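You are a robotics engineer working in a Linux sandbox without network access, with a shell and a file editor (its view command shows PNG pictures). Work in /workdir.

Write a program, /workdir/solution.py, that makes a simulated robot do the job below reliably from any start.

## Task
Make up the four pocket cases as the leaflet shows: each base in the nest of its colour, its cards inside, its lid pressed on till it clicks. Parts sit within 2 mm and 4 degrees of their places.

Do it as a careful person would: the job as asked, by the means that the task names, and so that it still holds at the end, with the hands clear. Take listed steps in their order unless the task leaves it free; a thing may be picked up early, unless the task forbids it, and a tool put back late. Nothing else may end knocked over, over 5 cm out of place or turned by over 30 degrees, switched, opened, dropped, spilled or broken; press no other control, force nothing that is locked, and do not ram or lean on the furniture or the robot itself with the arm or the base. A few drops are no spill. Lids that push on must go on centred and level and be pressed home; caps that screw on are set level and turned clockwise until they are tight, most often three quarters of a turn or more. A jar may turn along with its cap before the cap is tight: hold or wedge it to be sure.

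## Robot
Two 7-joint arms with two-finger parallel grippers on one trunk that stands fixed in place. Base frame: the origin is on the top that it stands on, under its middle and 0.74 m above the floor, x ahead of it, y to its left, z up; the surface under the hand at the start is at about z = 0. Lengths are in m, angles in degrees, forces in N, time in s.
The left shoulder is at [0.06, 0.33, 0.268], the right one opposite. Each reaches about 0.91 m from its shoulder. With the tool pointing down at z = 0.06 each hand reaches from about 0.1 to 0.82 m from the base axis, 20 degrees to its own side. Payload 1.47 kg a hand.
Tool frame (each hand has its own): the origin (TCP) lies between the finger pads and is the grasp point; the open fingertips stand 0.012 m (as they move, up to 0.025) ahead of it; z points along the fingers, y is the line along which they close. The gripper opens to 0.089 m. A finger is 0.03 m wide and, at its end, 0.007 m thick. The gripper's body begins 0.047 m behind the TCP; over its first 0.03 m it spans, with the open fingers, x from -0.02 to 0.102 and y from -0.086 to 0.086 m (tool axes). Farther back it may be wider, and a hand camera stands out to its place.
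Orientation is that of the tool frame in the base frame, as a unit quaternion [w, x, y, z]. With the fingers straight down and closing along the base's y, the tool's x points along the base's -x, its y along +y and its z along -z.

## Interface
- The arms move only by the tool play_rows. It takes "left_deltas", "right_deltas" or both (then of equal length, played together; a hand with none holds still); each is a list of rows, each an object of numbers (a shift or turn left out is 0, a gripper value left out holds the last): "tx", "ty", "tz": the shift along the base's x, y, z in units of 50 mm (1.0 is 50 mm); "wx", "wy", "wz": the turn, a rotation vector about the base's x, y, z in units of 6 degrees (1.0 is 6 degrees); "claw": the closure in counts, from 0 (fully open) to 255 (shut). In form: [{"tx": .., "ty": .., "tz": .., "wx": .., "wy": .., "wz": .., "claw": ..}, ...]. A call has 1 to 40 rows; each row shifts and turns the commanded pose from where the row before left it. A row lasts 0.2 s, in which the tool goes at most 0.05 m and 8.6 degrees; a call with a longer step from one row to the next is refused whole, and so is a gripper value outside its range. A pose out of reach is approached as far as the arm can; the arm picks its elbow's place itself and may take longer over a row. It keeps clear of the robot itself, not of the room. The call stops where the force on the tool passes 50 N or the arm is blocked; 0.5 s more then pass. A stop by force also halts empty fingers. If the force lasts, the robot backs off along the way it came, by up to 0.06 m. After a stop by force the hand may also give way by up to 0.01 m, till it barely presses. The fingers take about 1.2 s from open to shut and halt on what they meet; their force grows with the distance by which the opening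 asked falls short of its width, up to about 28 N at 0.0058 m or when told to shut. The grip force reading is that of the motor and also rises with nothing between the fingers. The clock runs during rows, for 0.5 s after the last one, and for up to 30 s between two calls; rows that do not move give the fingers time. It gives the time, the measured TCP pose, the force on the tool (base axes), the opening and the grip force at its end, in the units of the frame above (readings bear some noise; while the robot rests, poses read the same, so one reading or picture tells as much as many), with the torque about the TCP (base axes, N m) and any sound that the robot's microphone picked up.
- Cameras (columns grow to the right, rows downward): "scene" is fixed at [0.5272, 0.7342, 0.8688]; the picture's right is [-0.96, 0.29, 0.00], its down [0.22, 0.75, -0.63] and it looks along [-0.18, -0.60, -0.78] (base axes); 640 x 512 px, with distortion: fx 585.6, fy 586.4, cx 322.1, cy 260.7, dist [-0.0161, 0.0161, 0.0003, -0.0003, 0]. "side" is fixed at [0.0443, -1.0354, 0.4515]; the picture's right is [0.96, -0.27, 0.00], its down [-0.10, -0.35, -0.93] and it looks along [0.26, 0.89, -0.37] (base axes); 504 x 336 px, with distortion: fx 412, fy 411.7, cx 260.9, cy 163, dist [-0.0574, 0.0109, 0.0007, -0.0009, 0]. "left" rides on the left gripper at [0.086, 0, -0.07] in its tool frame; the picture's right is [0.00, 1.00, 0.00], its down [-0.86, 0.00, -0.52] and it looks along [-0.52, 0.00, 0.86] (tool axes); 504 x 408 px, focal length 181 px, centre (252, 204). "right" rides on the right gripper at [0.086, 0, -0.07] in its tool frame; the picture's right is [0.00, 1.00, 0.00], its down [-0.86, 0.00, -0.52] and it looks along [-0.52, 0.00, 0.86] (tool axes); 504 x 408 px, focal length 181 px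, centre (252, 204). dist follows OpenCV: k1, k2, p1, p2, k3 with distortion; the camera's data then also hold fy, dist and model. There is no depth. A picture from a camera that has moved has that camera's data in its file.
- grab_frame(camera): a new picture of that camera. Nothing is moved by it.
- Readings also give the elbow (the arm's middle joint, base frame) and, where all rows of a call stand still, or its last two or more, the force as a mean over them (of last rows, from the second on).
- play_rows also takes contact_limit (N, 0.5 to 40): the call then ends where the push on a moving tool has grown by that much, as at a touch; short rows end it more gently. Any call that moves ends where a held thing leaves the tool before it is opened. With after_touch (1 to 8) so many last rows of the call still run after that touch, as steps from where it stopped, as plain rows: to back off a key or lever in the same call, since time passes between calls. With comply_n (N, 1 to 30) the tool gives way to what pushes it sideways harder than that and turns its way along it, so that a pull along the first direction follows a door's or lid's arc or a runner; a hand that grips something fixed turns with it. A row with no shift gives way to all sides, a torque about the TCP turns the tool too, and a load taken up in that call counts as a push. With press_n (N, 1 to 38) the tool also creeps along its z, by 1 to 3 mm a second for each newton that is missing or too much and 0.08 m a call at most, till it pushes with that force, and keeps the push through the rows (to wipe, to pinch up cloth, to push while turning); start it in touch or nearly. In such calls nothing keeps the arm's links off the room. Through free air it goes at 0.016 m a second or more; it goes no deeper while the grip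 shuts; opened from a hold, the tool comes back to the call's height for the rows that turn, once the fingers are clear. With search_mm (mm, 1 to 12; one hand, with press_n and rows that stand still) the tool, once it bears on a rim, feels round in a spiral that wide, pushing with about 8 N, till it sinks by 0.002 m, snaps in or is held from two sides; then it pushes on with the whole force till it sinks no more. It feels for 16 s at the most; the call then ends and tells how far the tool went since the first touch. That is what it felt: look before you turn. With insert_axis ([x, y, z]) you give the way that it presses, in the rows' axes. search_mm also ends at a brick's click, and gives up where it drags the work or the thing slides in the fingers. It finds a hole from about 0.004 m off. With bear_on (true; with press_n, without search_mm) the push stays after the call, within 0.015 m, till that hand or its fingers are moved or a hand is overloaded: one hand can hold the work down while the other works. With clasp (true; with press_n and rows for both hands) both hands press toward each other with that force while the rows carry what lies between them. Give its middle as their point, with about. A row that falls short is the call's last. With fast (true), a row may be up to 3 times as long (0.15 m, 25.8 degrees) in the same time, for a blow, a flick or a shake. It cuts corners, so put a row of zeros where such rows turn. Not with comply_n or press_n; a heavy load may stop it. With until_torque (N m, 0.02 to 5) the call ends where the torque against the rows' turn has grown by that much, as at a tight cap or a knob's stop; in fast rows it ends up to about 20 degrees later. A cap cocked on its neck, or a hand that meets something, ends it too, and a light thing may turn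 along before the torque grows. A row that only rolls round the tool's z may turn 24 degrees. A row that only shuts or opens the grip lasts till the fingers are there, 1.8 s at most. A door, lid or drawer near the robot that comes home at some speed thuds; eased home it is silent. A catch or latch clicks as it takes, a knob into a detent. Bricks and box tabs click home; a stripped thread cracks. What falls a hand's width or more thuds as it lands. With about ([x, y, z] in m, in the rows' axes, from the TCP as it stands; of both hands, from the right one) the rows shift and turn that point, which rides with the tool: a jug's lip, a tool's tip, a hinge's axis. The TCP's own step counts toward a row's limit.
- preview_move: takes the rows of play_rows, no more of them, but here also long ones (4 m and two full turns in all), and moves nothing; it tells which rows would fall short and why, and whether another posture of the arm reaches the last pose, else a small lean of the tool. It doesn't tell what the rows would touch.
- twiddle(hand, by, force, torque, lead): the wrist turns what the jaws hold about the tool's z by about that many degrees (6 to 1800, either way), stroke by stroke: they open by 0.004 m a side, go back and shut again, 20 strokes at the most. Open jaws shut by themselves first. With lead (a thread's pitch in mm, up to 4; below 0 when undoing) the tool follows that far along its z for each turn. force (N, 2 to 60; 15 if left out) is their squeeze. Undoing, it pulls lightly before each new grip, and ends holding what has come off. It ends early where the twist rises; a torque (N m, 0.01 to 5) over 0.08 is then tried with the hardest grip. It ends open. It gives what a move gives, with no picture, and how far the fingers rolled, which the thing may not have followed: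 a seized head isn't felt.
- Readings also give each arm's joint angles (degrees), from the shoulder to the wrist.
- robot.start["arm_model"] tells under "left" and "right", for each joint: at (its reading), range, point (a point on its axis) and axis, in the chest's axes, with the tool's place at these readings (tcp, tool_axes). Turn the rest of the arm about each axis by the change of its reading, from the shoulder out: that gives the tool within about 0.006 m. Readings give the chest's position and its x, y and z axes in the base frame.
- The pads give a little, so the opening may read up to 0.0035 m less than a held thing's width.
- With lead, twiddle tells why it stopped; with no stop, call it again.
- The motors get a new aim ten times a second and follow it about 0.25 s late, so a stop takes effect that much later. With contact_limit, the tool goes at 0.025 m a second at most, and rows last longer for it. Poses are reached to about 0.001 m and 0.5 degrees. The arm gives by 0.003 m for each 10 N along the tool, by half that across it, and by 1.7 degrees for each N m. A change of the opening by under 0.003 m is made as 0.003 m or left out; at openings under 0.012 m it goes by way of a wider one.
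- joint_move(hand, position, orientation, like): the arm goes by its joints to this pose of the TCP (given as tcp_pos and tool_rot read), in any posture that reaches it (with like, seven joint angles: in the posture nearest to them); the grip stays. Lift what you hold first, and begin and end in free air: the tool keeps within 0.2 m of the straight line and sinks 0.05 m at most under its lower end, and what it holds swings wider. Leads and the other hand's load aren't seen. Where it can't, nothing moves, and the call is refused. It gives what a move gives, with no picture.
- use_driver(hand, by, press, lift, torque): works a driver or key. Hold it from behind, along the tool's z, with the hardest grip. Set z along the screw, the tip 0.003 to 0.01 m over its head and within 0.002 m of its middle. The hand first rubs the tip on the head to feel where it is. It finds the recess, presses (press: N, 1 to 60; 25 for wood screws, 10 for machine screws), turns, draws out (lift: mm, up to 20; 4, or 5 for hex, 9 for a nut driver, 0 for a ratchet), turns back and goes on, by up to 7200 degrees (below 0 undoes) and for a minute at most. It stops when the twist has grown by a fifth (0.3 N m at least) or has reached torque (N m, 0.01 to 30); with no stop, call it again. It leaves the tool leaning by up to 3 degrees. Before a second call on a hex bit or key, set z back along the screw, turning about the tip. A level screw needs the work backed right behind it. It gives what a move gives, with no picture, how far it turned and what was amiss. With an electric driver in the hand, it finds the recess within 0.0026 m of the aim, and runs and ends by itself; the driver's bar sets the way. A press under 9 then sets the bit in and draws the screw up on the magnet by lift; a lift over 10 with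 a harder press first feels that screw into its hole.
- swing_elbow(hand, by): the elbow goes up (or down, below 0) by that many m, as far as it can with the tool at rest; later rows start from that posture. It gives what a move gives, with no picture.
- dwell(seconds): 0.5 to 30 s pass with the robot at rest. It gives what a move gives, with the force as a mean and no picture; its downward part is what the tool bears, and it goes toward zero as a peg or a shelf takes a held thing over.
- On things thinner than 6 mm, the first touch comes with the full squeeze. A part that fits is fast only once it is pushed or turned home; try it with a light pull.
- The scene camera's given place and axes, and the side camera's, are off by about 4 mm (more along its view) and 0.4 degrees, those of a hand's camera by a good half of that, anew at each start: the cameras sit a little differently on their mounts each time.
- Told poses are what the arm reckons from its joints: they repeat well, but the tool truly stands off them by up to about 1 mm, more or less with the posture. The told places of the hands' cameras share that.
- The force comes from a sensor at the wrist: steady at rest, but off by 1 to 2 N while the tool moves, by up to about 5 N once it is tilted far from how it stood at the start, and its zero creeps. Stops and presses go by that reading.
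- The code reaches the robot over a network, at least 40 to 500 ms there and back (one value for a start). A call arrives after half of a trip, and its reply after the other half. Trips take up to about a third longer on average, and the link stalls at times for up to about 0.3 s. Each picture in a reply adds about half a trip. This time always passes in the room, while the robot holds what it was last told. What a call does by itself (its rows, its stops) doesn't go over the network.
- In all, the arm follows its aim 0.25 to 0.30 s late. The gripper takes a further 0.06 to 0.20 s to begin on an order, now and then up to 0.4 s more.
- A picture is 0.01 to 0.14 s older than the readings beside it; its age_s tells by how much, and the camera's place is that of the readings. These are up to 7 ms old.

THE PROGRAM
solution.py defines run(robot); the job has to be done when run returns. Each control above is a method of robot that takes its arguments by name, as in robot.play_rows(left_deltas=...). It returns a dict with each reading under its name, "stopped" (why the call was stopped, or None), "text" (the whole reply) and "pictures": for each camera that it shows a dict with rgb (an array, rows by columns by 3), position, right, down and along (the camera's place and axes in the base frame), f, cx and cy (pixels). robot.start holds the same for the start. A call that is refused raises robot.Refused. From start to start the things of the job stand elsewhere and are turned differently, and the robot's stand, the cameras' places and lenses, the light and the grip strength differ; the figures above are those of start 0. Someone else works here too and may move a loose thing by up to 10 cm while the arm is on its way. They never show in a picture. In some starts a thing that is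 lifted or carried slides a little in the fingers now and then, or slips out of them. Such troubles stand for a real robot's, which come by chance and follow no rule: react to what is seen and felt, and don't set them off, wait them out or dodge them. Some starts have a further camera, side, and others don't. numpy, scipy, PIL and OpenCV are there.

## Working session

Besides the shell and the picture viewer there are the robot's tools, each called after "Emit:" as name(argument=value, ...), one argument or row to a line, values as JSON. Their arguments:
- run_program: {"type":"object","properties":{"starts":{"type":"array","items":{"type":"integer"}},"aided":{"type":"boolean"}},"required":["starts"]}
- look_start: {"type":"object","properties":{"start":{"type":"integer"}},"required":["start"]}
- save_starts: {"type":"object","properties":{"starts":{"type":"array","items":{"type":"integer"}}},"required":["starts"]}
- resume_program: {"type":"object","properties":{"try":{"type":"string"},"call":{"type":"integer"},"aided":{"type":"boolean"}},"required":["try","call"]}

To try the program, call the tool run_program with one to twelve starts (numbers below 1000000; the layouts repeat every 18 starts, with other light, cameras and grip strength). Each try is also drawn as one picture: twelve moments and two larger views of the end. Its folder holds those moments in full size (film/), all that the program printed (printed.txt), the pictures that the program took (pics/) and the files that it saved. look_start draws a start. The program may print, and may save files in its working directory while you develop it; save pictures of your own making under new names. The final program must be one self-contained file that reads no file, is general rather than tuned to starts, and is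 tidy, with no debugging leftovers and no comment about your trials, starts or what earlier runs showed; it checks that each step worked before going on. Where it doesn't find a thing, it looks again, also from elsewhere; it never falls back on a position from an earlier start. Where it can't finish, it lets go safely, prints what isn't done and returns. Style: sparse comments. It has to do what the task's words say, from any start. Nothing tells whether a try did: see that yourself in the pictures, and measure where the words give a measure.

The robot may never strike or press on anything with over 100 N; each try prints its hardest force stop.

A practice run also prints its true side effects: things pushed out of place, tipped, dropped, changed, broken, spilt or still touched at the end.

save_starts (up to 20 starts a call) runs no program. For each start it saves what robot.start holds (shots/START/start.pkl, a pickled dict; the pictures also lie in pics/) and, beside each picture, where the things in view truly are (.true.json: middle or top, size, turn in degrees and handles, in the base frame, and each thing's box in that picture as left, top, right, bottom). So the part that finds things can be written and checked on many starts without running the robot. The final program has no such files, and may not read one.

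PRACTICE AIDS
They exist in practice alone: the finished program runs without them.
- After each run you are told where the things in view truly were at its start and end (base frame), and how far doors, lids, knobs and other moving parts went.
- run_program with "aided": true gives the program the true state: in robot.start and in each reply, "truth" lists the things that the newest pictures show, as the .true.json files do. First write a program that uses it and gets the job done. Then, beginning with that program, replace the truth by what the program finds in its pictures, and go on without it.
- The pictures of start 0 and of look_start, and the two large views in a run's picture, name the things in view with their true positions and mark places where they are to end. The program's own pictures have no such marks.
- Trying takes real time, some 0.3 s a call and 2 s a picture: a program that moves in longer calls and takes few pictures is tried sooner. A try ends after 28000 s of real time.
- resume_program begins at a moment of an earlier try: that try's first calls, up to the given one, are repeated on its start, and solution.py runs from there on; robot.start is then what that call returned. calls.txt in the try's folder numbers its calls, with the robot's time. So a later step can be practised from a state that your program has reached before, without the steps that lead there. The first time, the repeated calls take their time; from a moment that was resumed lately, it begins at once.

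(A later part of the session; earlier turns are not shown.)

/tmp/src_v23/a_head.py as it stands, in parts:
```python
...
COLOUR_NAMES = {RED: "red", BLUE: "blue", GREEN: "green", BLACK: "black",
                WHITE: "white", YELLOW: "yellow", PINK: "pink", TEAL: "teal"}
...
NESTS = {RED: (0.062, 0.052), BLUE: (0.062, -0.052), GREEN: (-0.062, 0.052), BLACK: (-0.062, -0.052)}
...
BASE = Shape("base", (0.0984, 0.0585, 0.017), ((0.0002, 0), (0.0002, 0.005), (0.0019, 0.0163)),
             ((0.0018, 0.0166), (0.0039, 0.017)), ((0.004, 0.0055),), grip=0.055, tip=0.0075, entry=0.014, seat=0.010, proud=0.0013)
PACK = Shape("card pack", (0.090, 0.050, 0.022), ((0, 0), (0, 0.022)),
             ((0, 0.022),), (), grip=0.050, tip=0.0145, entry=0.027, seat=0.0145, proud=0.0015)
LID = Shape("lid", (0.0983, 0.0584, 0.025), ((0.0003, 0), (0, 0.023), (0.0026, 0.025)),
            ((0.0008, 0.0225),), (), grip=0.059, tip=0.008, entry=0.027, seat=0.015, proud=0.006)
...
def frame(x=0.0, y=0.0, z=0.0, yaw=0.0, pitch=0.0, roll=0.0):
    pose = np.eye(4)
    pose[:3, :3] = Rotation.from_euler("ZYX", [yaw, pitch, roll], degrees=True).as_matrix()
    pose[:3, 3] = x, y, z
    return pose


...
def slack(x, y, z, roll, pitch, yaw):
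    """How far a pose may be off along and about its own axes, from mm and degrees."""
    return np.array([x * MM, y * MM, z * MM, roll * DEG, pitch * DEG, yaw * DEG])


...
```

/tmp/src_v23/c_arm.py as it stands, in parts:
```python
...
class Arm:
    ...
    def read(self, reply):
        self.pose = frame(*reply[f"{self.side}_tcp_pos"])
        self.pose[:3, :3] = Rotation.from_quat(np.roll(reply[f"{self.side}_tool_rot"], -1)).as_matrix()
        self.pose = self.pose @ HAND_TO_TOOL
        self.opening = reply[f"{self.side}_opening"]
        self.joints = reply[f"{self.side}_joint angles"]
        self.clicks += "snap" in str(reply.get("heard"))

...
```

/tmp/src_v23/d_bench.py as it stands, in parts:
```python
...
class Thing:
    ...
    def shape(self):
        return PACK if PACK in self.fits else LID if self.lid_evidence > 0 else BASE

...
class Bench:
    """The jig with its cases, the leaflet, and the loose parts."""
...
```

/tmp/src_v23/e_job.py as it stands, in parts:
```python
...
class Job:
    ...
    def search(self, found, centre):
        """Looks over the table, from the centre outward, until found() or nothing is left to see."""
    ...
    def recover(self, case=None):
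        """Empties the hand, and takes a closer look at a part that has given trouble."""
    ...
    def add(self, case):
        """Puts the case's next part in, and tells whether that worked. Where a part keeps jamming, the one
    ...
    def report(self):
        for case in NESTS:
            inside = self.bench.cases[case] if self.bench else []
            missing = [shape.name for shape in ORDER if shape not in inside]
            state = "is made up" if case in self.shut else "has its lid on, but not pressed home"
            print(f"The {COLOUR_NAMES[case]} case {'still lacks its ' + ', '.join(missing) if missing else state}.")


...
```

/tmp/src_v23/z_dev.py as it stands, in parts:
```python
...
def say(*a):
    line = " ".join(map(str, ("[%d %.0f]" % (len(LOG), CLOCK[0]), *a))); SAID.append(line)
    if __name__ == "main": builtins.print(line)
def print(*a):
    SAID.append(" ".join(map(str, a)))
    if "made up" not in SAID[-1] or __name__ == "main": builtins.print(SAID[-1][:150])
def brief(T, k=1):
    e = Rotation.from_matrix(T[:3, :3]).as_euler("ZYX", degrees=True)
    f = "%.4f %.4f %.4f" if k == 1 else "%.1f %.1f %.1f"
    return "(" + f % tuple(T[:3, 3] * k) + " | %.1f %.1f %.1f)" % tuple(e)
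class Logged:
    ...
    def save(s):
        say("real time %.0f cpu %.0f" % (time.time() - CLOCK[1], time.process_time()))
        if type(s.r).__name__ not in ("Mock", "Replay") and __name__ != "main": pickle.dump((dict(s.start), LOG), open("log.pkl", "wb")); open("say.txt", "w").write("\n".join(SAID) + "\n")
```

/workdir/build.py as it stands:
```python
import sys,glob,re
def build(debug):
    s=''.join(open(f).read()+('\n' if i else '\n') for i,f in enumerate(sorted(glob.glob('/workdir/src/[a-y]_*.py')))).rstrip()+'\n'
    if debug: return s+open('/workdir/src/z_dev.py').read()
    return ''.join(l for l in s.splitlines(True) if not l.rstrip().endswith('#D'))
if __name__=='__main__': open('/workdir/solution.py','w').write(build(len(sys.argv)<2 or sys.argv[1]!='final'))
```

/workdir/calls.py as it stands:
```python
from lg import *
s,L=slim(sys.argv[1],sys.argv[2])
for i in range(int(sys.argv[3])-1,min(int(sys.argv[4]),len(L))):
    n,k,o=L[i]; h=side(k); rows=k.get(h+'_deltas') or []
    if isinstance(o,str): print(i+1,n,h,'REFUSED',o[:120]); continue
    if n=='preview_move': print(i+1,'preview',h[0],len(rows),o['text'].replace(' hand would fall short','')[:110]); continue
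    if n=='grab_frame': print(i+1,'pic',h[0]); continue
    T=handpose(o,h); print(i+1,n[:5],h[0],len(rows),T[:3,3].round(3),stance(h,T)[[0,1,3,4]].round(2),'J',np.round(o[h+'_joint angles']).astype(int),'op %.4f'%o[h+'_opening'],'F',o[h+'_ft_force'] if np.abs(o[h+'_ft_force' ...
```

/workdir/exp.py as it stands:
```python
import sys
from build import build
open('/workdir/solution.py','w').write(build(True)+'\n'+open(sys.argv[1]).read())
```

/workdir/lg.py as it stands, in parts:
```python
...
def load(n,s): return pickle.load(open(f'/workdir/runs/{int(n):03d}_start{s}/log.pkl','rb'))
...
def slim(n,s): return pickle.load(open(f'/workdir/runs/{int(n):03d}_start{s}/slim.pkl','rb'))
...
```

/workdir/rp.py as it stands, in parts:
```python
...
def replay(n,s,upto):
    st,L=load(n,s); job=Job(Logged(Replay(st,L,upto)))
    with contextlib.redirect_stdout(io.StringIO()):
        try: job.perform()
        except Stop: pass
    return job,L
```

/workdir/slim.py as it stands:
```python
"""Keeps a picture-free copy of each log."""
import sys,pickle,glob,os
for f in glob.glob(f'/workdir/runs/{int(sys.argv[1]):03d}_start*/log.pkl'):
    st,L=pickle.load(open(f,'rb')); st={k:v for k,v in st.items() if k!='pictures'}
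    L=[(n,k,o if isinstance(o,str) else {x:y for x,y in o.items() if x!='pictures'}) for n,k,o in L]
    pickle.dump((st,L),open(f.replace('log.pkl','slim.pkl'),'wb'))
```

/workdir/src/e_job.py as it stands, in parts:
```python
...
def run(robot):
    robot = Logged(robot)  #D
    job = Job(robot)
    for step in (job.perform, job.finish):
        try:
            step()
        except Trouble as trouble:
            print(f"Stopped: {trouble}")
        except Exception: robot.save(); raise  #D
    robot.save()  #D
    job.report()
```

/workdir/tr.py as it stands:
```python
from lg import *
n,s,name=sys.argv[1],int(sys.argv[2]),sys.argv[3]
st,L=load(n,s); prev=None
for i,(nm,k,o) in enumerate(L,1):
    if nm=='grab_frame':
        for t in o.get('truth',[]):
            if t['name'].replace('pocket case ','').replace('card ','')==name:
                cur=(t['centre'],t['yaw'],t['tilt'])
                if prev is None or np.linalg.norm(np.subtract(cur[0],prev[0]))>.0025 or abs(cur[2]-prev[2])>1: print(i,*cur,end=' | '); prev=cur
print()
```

```bash
cd /workdir && python3 - <<'E'
import re,glob
for f in sorted(glob.glob('runs/02[23]*/say.txt')):
    cur=None; downs=[]; L=open(f).read().splitlines()
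    for l in L+['[0 0] == end']:
        if '] ==' in l:
            if len(downs)>1: print(f.split('/')[1][-7:],cur,plan,'|',inh,'|',hov,'|',' '.join(downs))
            cur=l.split('== ')[1]; downs=[]
        elif ' plan ' in l: plan=l.split(' plan ')[1][:1]+' '+re.search(r'grip \((\S+) .*\| (\S+)',l).expand(r'\1 \2')
        elif 'in hand' in l: inh=re.search(r'\((\S+ \S+) .*\| (\S+).*sup (\S+)',l).expand(r'\1 \2 s\3')
        elif 'hover jig' in l: hov=re.search(r'jig \((\S+ \S+).*part \((\S+ \S+)',l).expand(r'\1 / \2')
        elif ' down [' in l: m=re.search(r'\((\S+) (\S+) (\S+)',l); downs.append('(%s,%s,%s)'%m.groups())
E
```

```text
start75 base red l 0.0 180.0 | -0.3 -0.1 0.1 s0.64 | -0.3 -0.1 / 0.0 0.0 | (-0.4,0.1,2.7) (0.1,0.3,-0.8)
start78 base red r 0.0 0.0 | -0.3 0.1 -0.1 s0.88 | 0.1 -0.2 / -0.1 -0.0 | (-0.3,-0.5,3.4) (2.1,0.2,4.0) (-0.6,0.2,2.4) (0.4,0.5,-0.4)
start79 base black r 0.0 0.0 | 0.7 0.0 0.3 s0.61 | -0.0 0.1 / 0.0 0.0 | (-0.4,-0.5,3.0) (0.4,-0.3,3.3) (-1.3,-0.6,3.3) (0.1,0.4,-0.3)
start80 base blue l 0.0 0.0 | 0.0 0.1 0.1 s0.87 | -0.4 -0.6 / -0.0 -0.0 | (-0.0,-0.3,3.5) (2.2,-0.3,3.8) (-0.7,-0.6,-0.4)
start80 base green l 0.0 180.0 | -0.3 -0.3 0.4 s0.75 | -0.5 -0.1 / 0.1 0.1 | (-0.7,0.4,2.8) (1.1,0.1,4.3) (-1.3,0.7,3.8) (-0.5,1.5,3.9) (-1.0,-0.2,3.3) (-1.5,1.6,3.8) (0.1,-0.1,-0.2)
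start80 card pack green l 0.0 180.0 | 0.3 -0.0 0.2 s0.97 | -0.3 -0.2 / 0.1 -0.0 | (-0.5,0.2,11.6) (0.9,0.5,12.0) (-1.3,0.2,11.3) (0.3,1.4,0.6)
start83 base green l 0.0 180.0 | -0.2 -0.1 0.0 s0.76 | -0.4 -0.5 / -0.0 -0.0 | (-0.6,-0.3,2.8) (0.9,0.3,3.3) (-1.2,-0.2,3.3) (0.2,1.4,3.6) (-0.7,-0.8,-0.6)
start85 base green r 0.0 0.0 | 0.5 0.0 -0.1 s0.73 | -0.2 -0.5 / -0.0 -0.0 | (-0.1,-0.2,3.2) (1.8,0.4,3.2) (-1.3,0.3,3.6) (0.8,1.6,3.9) (-0.8,-1.0,3.0) (-1.3,0.8,3.7) (0.2,-0.8,-0.8)
start85 card pack green r 0.0 180.0 | -0.0 -0.1 -0.0 s0.95 | -0.3 -0.1 / 0.0 0.0 | (-0.7,0.8,11.9) (1.0,0.3,-0.1)
start86 base red l 0.0 180.0 | 0.1 0.0 -0.0 s0.88 | 0.4 -0.0 / -0.1 -0.1 | (-0.4,-0.5,3.1) (1.5,-0.4,3.5) (-1.0,-0.6,-0.6)
start86 base black r 0.0 180.0 | -0.1 -0.1 0.0 s0.69 | -0.9 0.8 / -0.0 -0.0 | (-0.3,-0.1,2.9) (2.1,0.6,4.3) (-0.4,0.4,-0.2)
start86 lid black r 0.0 0.0 | 0.2 0.3 -0.1 s0.60 | -0.7 0.5 / 0.3 -0.0 | (-0.3,-0.7,20.7) (0.6,-0.8,21.2) (-0.7,-0.6,11.3) (0.4,0.7,11.3) (-0.2,-1.3,12.0) (0.3,0.9,11.2) (0.5,-1.5,12.0) (1.6,-0.6,21.1) (1.3,0.9,21.3) (0.3,2.4,11.9) (-2.4,0.9,2.8)
start87 base red l 0.0 0.0 | 0.5 0.1 0.1 s0.77 | 0.8 0.3 / 0.0 -0.0 | (-0.1,-0.6,2.6) (1.9,0.2,3.8) (-0.9,-0.6,-0.6)
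start87 base blue l 0.0 180.0 | -0.6 -0.0 -0.1 s0.84 | 0.4 0.1 / -0.1 0.0 | (-0.2,-0.5,2.7) (1.5,-0.6,3.8) (-1.0,-0.2,-0.5)
start87 lid green l 0.0 180.0 | 0.3 -0.8 0.0 s0.74 | -0.3 -0.0 / 0.1 -0.1 | (-0.1,-0.1,22.1) (1.2,0.3,22.1) (-2.0,0.2,21.9) (0.7,1.2,22.2) (-0.8,-1.0,22.3) (-1.1,1.1,22.3) (0.5,-0.9,22.1) (2.2,0.3,22.2) (1.3,2.0,22.1) (-0.1,2.1,22.2) (-2.1,1.7,22.0) (-3.0,-0.2,22.2) (-2.1,-2.0,22.1) (0.1,-3.1,22.0) (1.4,-1.6,22.2)
tart103 base black r 0.0 0.0 | 0.8 0.1 -0.0 s0.78 | -0.3 -0.3 / 0.0 -0.0 | (-0.3,0.1,2.1) (0.5,0.4,2.5) (-2.2,0.6,3.5) (0.3,1.6,3.7) (-0.6,-0.5,2.4) (-0.5,0.5,3.3) (0.4,-0.7,-0.9)
tart105 base red l 0.0 0.0 | -0.0 0.3 -0.0 s0.86 | 0.4 0.7 / 0.1 0.1 | (-0.2,-0.0,2.4) (1.3,-0.1,3.7) (-0.9,0.1,-0.8)
tart105 base blue l 0.0 0.0 | -0.3 0.1 -0.0 s0.86 | 0.9 0.6 / 0.1 0.1 | (-0.1,0.0,2.4) (1.6,0.0,3.1) (-0.6,-0.1,-0.9)
start90 base green l 0.0 0.0 | 0.3 0.0 -0.1 s0.85 | 0.5 0.1 / 0.0 -0.0 | (-0.2,-0.2,2.6) (1.3,-0.6,3.8) (-0.8,-0.1,-1.0)
start90 base black r 0.0 0.0 | -0.1 -0.0 0.0 s0.75 | -0.4 0.7 / 0.0 -0.1 | (-0.1,0.2,2.7) (1.2,0.6,3.8) (-1.4,0.1,3.2) (0.5,1.8,3.8) (-0.9,-0.5,-0.5)
start91 base green l 0.0 180.0 | 0.2 0.2 -0.1 s0.81 | -0.0 0.6 / 0.0 0.1 | (0.2,0.4,3.3) (1.8,-0.0,4.4) (-2.2,0.3,4.1) (0.8,0.9,4.4) (-0.4,-0.4,2.9) (-0.8,1.0,4.1) (0.3,-0.4,-0.1)
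start93 base black l 0.0 180.0 | -0.0 0.0 -0.0 s0.73 | -0.4 -0.6 / -0.0 0.0 | (-0.1,0.3,2.9) (1.3,0.4,3.9) (-1.2,0.1,-0.5)
start97 base red r 0.0 0.0 | -0.6 0.1 0.1 s0.71 | -0.3 0.1 / -0.1 -0.0 | (-0.5,-0.3,2.6) (0.1,-0.2,-0.7)
start97 base black r 0.0 180.0 | -0.2 -0.1 0.1 s0.64 | 0.0 -0.0 / -0.1 -0.1 | (-0.3,-0.2,2.3) (0.6,-0.1,2.5) (-1.9,-0.4,3.0) (0.3,0.8,-1.2)
start97 base blue l 0.0 180.0 | 0.4 -0.1 0.3 s0.85 | 0.2 -0.3 / -0.0 -0.0 | (1.1,-0.3,4.3) (2.1,0.3,4.1) (-0.9,0.4,-0.4)
```

```bash
cd /workdir && cat rp.py; python3 calls.py 23 91 255 262 | cut -c1-150
```

```text
"""Replays a logged try up to a call, and gives the job as it stood then."""
from lg import *
import io,contextlib
class Stop(Exception): pass
class Refused(Exception): pass
class Replay:
    Refused=Refused
    def __init__(s,st,L,n): s.start=st; s.L=L; s.i=0; s.n=n
    def __getattr__(s,name):
        def call(**k):
            if s.i>=s.n: raise Stop
            nm,kk,o=s.L[s.i]; s.i+=1
            assert nm==name,(s.i,nm,name)
            if isinstance(o,str): raise Refused(o)
            return o
        return call
def replay(n,s,upto):
    st,L=load(n,s); job=Job(Logged(Replay(st,L,upto)))
    with contextlib.redirect_stdout(io.StringIO()):
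        try: job.perform()
        except Stop: pass
    return job,L
255 play_ l 2 [0.292 0.102 0.09 ] [-44.5    0.33  44.85  -0.  ] J [  31  -14   14  157    6   37 -139] op 0.0716 F    
256 pic l
257 play_ l 1 [0.292 0.102 0.089] [-44.44   0.33  44.79   0.11] J [  31  -14   14  157    6   37 -139] op 0.0000 F    
258 play_ l 2 [0.293 0.102 0.072] [-44.32   0.33  44.66   0.11] J [  31  -10   14  157    5   33 -139] op 0.0000 F    
259 play_ l 16 [0.294 0.101 0.064] [-44.3    0.33  44.64   0.11] J [  31   -8   14  157    4   31 -138] op 0.0000 F [-1.1, 1.0, 3.8] stopped in row 12
260 play_ l 2 [0.293 0.102 0.088] [-44.45   0.32  44.34  -0.23] J [  32  -14   14  157    5   36 -140] op 0.0000 F    
261 preview l 9 every row is in reach
262 play_ l 9 [0.375 0.408 0.12 ] [14.08  0.32 45.92  0.06] J [  -2  -19  -13  155   -6   44 -130] op 0.0887 F    
```

```bash
cd /workdir && cat > /tmp/r1.py <<'E'
import sys; sys.path.insert(0,'/workdir')
from rp import *
job,L=replay(23,91,259)
for t in job.bench.things: print(COLOUR_NAMES[t.colour],t.shape.name,brief(t.pose),round(t.weight,2),t.lie,round(t.lid_evidence,1), None if t.seen_in is None else brief(t.seen_in.hand))
E
python3 /tmp/r1.py
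```

```text
blue lid (0.3901 0.4344 0.0000 | -160.6 -0.0 -0.0) 0.79 0 2.5 (0.1264 0.4660 0.0744 | 126.7 30.2 0.2)
blue base (0.4108 0.3875 0.0001 | 46.0 -0.0 0.0) 0.57 0 -0.0 (0.2923 0.1017 0.0895 | 0.4 0.0 -0.1)
```

```bash
cd /workdir && python3 tr.py 19 10 "green lid" | cut -c1-140 | sed -n 1,14p; python3 calls.py 19 10 326 338 | cut -c1-120; grep "calib" runs/019_start10/say.txt | sed -n '3p;6p' | cut -c1-150; grep "\] ==" runs/019_start10/say.txt | awk '{printf "%s %s %s %s; ",$1,$4,$5,$6}' | cut -c1-900; sed -n '330,336p' runs/019_start10/calls.txt | cut -c1-100
```

```text
4 [0.12, 0.173, 0.013] -71.0 0 | 283 [0.262, 0.027, 0.013] 93.0 180 | 298 [0.294, -0.098, 0.062] 90.0 180 | 318 [0.301, 0.031, 0.057] 90.0 1
326 play_ r 2 [0.3   0.031 0.046] [ 56.42   0.43 124.04  -0.  ] J [ 64  12  -8 136   3  32  54] op 0.0742 F    
327 play_ r 6 [0.3   0.031 0.029] [ 56.41   0.43 124.05  -0.  ] J [ 64  15  -7 136   4  29  53] op 0.0742 F    
328 play_ r 1 [0.3   0.031 0.029] [ 56.4    0.43 124.06  -0.  ] J [ 64  15  -7 136   4  29  53] op 0.0597 F    
329 pic r
330 play_ r 8 [ 0.298 -0.067  0.122] [ 48.01   0.36 132.1   -0.  ] J [ 58 -12 -10 149  -4  44  50] op 0.0000 F    
331 play_ r 1 [ 0.298 -0.067  0.122] [ 48.     0.36 132.11  -0.  ] J [ 58 -12 -10 149  -4  44  50] op 0.0119 F    
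332 play_ r 2 [ 0.298 -0.066  0.167] [ 48.06   0.36 132.06  -0.  ] J [ 60 -18 -12 145  -5  52  52] op 0.0119 F    
333 preview r 3 every row is in reach
334 play_ r 3 [ 0.319 -0.099  0.12 ] [ 41.67   0.35 138.45   0.23] J [ 57 -14 -16 151  -6  42  46] op 0.0835 F    
335 pic r
336 preview r 5 every row is in reach
337 play_ r 5 [ 0.325 -0.004  0.12 ] [ 50.8    0.42 159.47  -0.08] J [ 64   0 -13 136   0  44  20] op 0.0888 F    
338 pic r
[10 16] calib left 0.91 (0.3555 -0.1497 0.0000 | -0.1 0.0 0.0) [ 2.5 -2.3  0.3  0.   0.2  0. ]
[25 46] calib right 0.98 (0.3550 -0.1497 0.0000 | 0.4 0.0 0.0) [-0.5  0.4 -1.9  0.1  0.   0. ]
[28 base green ; [36 base green ; [55 base green ; [70 base green ; [88 base green ; [109 base red ; [126 base black ; [147 base blue ; [161 card pack green; [178 card pack blue; [194 card pack black; [208 card pack red; [224 lid red ; [246 lid black ; [267 lid green ; [278 lid green ; [315 lid green ; [330 lid green ; [359 lid green ; [435 lid green ; [467 lid green ; [503 lid green ; [540 lid green ; [547 card pack green; [562 card pack green; [564 card pack green; [594 lid blue ; [617 card pack green; [623 card pack green; [669 lid green ; 
330 492.6 s play_rows
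331 492.7 s grab_frame
332 494.0 s play_rows
333 495.9 s play_rows
334 497.8 s play_rows
335 497.9 s grab_frame
336 499.9 s play_rows
```

```bash
cd /workdir && python3 - <<'E'
from lg import *
st,L=slim(19,10); print(sum(n!='preview_move' for n,k,o in L[:332]), L[331][2]['time_s'])
for i in (335,338,341): 
    o=L[i-1][2]
    for t in o.get('truth',[]):
        if 'green' in t['name'] and 'lid' in t['name'] or t['name']=='leaflet': print(i,t['name'],t['centre'],t['yaw'],t['tilt'])
w=pickle.load(open('worlds.pkl','rb'))[10]; print(brief(w['leaf']),brief(w['jig']))
E
grep -n " 4[0-9][0-9].[0-9] s" runs/019_start10/calls.txt | awk '$2>438 && $2<462' | tr '\n' ';' | cut -c1-600
```

```text
293 504.9
335 green pocket case lid [0.306, 0.015, 0.03] 97.0 90
335 leaflet [0.643, -0.082, 0.133] -87.0 0
338 green pocket case lid [0.306, 0.015, 0.03] 97.0 90
338 leaflet [0.643, -0.082, 0.133] -87.0 0
341 green pocket case lid [0.306, 0.015, 0.03] 97.0 90
341 leaflet [0.643, -0.082, 0.133] -87.0 0
(0.5266 -0.0869 -0.0000 | 2.7 0.0 -0.0) (0.3542 -0.1515 -0.0000 | 0.3 0.0 -0.0)
296:296 439.8 s preview_move;297:297 443.0 s play_rows;298:298 443.1 s grab_frame;299:299 444.5 s play_rows;300:300 446.3 s play_rows;301:301 448.3 s play_rows;302:302 448.4 s grab_frame;303:303 450.9 s play_rows;304:304 451.0 s grab_frame;305:305 452.3 s play_rows;306:306 454.5 s play_rows;307:307 456.2 s play_rows;308:308 458.1 s play_rows;309:309 460.0 s play_rows;310:310 461.9 s play_rows;
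```

```bash
cd /workdir && awk '$2>500 && $2<510' runs/019_start10/calls.txt | tr '\n' ';'; cat > x7.py <<'E'
class Tester(Job):
    def find_bench(self):
        jig = frame(0.3555, -0.1497, 0, 0.2)
        self.bench = Bench(jig, frame(0.5266, -0.0869, 0, 2.7))
        self.bench.table_marks += [np.array(p) for p in ((0.543, 0.307), (0.12, 0.173), (0.4, -0.64), (0.22, -0.6))]
        for arm, m, yaw in zip(self.arms, ([2.5, -2.3, .3, 0, .2, 0], [-.5, .4, -1.9, .1, 0, 0]), (-.1, .4)):
            arm.jig = frame(0.3553, -0.1497, 0, yaw); arm.mount = np.array(m) * slack(1, 1, 1, 1, 1, 1)
        self.active = self.arms[1]
        for c in NESTS: self.bench.cases[c] = [BASE, PACK] + [LID] * (c in (RED, BLACK))
        self.shut = {RED, BLACK}; self.first = True
        self.troubled.add((LID, GREEN)); self.doubt = LID, GREEN, np.array([0.3, -0.02]); self.places[LID, GREEN] = self.doubt[2]
        self.recover(GREEN)
    def calibrate(self, arm): pass

def run(robot):
    robot = Logged(robot)
    job = Tester(robot)
    for step in (job.perform, job.finish):
        try: step()
        except Trouble as trouble: print(f"Stopped: {trouble}")
        except Exception: robot.save(); raise
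    robot.save()
    job.report()
E
python3 exp.py x7.py
```

```text
337 500.7 s play_rows;338 502.8 s play_rows;339 503.8 s play_rows;340 504.9 s play_rows;341 505.1 s preview_move;342 506.5 s play_rows;343 506.6 s grab_frame;344 506.9 s preview_move;345 508.6 s play_rows;346 508.7 s grab_frame;347 509.0 s preview_move;
```

Emit:
resume_program(
  try="019_start10",
  call=340,
  aided=true,
)

```text
start 10: the program ran to its end; ended at 693 s after 121 calls; force stops 0; side effects: none; picture: runs/024_start10/film.png
truly, at the start (base frame, m): red pocket case base middle [0.319, -0.392, 0.009], turned 175.0 degrees; white card pack middle [0.421, 0.132, 0.011], turned 118.0 degrees; blue pocket case base middle [0.316, 0.016, 0.009], turned -92.0 degrees; yellow card pack middle [0.423, -0.482, 0.011], turned -26.0 degrees; green pocket case base middle [0.171, -0.105, 0.009], turned 17.0 degrees; pink card pack middle [0.199, -0.443, 0.011], turned 36.0 degrees; black pocket case base middle [0.44, -0.338, 0.009], turned -96.0 degrees; teal card pack middle [0.297, 0.125, 0.011], turned -82.0 degrees; red pocket case lid middle [0.221, -0.598, 0.013], turned 132.0 degrees; blue pocket case lid middle [0.543, 0.307, 0.013], turned 28.0 degrees; green pocket case lid middle [0.12, 0.173, 0.013], turned -71.0 degrees; black pocket case lid middle [0.399, -0.64, 0.013], turned 41.0 degrees; leaflet middle [0.643, -0.082, 0.133], turned -87.0 degrees
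truly, at the end (base frame, m): red pocket case base middle [0.418, -0.097, 0.018], turned -90.0 degrees; white card pack middle [0.418, -0.097, 0.025], turned -90.0 degrees; blue pocket case base middle [0.418, -0.202, 0.018], turned -90.0 degrees; yellow card pack middle [0.418, -0.203, 0.025], turned -90.0 degrees; green pocket case base middle [0.293, -0.098, 0.018], turned -90.0 degrees; pink card pack middle [0.294, -0.098, 0.025], turned -90.0 degrees; black pocket case base middle [0.294, -0.202, 0.018], turned -90.0 degrees; teal card pack middle [0.293, -0.202, 0.025], turned -90.0 degrees; red pocket case lid middle [0.418, -0.097, 0.027], turned -90.0 degrees; blue pocket case lid middle [0.418, -0.202, 0.027], turned -90.0 degrees; green pocket case lid middle [0.293, -0.098, 0.027], turned 90.0 degrees; black pocket case lid middle [0.294, -0.202, 0.027], turned 90.0 degrees
```

```bash
cd /workdir && grep -v "stopped in\|made up" runs/024_start10/say.txt | cut -c1-150 | head -40; python3 slim.py 24 >/dev/null; python3 tr.py 24 10 "green lid" | cut -c1-600
```

```text
[9 510]   stray (0.3065 0.0172 0.0222 | -172.6 -0.3 -28.9) score 0.49 sup 0.44
[9 510]   side (0.3045 0.0156 -0.0003 | 6.3 1.7 -0.2) score 0.82 sup 0.58
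[14 518] lookout right [ 25.     0.42   0.24 180.  ] 1
[18 522] lookout right [-50.     0.28   0.24 225.  ] 1
[22 528] lookout right [ 75.     0.28   0.24 225.  ] 1
[25 531] lookout right [ 75.     0.42   0.24 270.  ] 2
[25 531] things [('green', 'l', 10), ('blue', 'b', 0.4)]
[25 531] == lid green
[26 531] plan right (0.3045 0.0156 -0.0003 | 6.3 1.7 -0.2) grip (0.0 0.0 69.3 | 0.0 0.0 0.0) 0.041 turn None ev 100.0 w 10.0 [ 53.86   0.43 312.43]
[31 538] == lid green
[35 546]   set down (0.3300 0.0602 0.0006 | -0.1 -0.1 -0.0)
[41 553] plan right (0.3314 0.0656 0.0001 | -1.5 0.0 0.0) grip (0.0 0.0 29.0 | 0.0 0.0 0.0) 0.074 turn 0 ev 4.0 w 2.5 [ 55.55   0.48 302.99]
[47 564]   felt 0.0085
[53 576] plan left (0.3310 0.0644 0.0001 | -1.5 -0.0 -0.0) grip (-52.4 0.0 28.6 | 180.0 55.0 0.0) 0.074 turn None ev 11.4 w 4.7 [-86.39   0.26 264.91]
[58 584] plan left (0.3302 0.0648 -0.0002 | -1.9 0.0 -0.0) grip (-52.4 0.0 28.6 | 180.0 55.0 0.0) 0.074 turn None ev 14.8 w 4.3 [-86.52   0.26 264.59]
[65 594] == lid green
[69 605]   set down (0.3915 0.0603 0.0008 | -119.6 0.2 0.1)
[75 610] plan left (0.3900 0.0600 0.0000 | -120.0 0.0 0.0) grip (0.0 0.0 29.0 | 0.0 0.0 0.0) 0.074 turn 180 ev 2.2 w 1.5 [-39.29   0.43 279.29]
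[82 621]   felt 0.0253
[89 629]   in hand 0.0591 (0.3 0.0 -0.4 | 0.0 0.0 -0.1) sup 0.72 sc 0.67
[91 632]   hover jig (-0.5 0.1 0.2 | 0.1 -0.0 0.0) part (0.0 -0.0 0.0 | -0.0 0.2 -0.0) [0.8  0.84]
[93 638]   down [0. 0.] (-0.3 0.7 0.7 | -0.3 0.3 -0.1)
[99 647]   pressed (-0.5 0.8 -0.2 | -0.1 -0.1 0.1) 1
[100 648] == lid blue
[101 648] plan left (0.5437 0.3079 0.0001 | 118.1 -0.0 0.0) grip (0.0 0.0 29.0 | 180.0 0.0 0.0) 0.074 turn 0 ev 3.6 w 1.9 [ -2.62   0.48 300.74]
[107 660]   in hand 0.0591 (-0.4 0.1 -0.2 | -0.0 0.2 0.3) sup 0.80 sc 0.69
[109 668]   hover jig (-0.4 0.2 0.1 | 0.1 -0.0 0.0) part (0.1 -0.0 0.2 | 0.0 0.0 0.0) [0.85 0.73]
[111 673]   down [0. 0.] (-0.2 0.4 1.4 | 0.3 0.1 0.0)
[117 682]   pressed (-1.6 1.8 -0.1 | -0.1 0.1 0.5) 1
[121 693] real time 205 cpu 13
3 [0.306, 0.015, 0.03] 97.0 90 | 34 [0.331, 0.08, 0.075] 87.0 131 | 40 [0.33, 0.065, 0.013] 88.0 180 | 68 [0.373, 0.029, 0.093] 150.0 60 | 74 [0.387, 0.054, 0.013] 150.0 0 | 91 [0.293, -0.098, 0.062] 90.0 0 | 96 [0.293, -0.098, 0.028] 90.0 0 | 
```

```bash
cd /workdir && python3 build.py && python3 -c "
import random; random.seed(5)
for b in range(4):
    L=[1,2,3,7,8,11,13,14,15,17]+[[0,4],[5,6],[9,10],[12,16]][b]
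    print([random.randrange(10,55000)*18+l for l in L])"
```

```text
[734977, 301502, 875217, 423115, 938222, 814673, 872995, 769352, 625443, 34397, 549450, 915538]
[293959, 765740, 61347, 185209, 133730, 438761, 553513, 291056, 449349, 641627, 120461, 677220]
[294301, 15644, 862707, 255841, 481652, 329879, 214969, 903470, 459591, 188459, 898983, 940528]
[85033, 163874, 729111, 728557, 524924, 149645, 156181, 2282, 6459, 247265, 912756, 254374]
```

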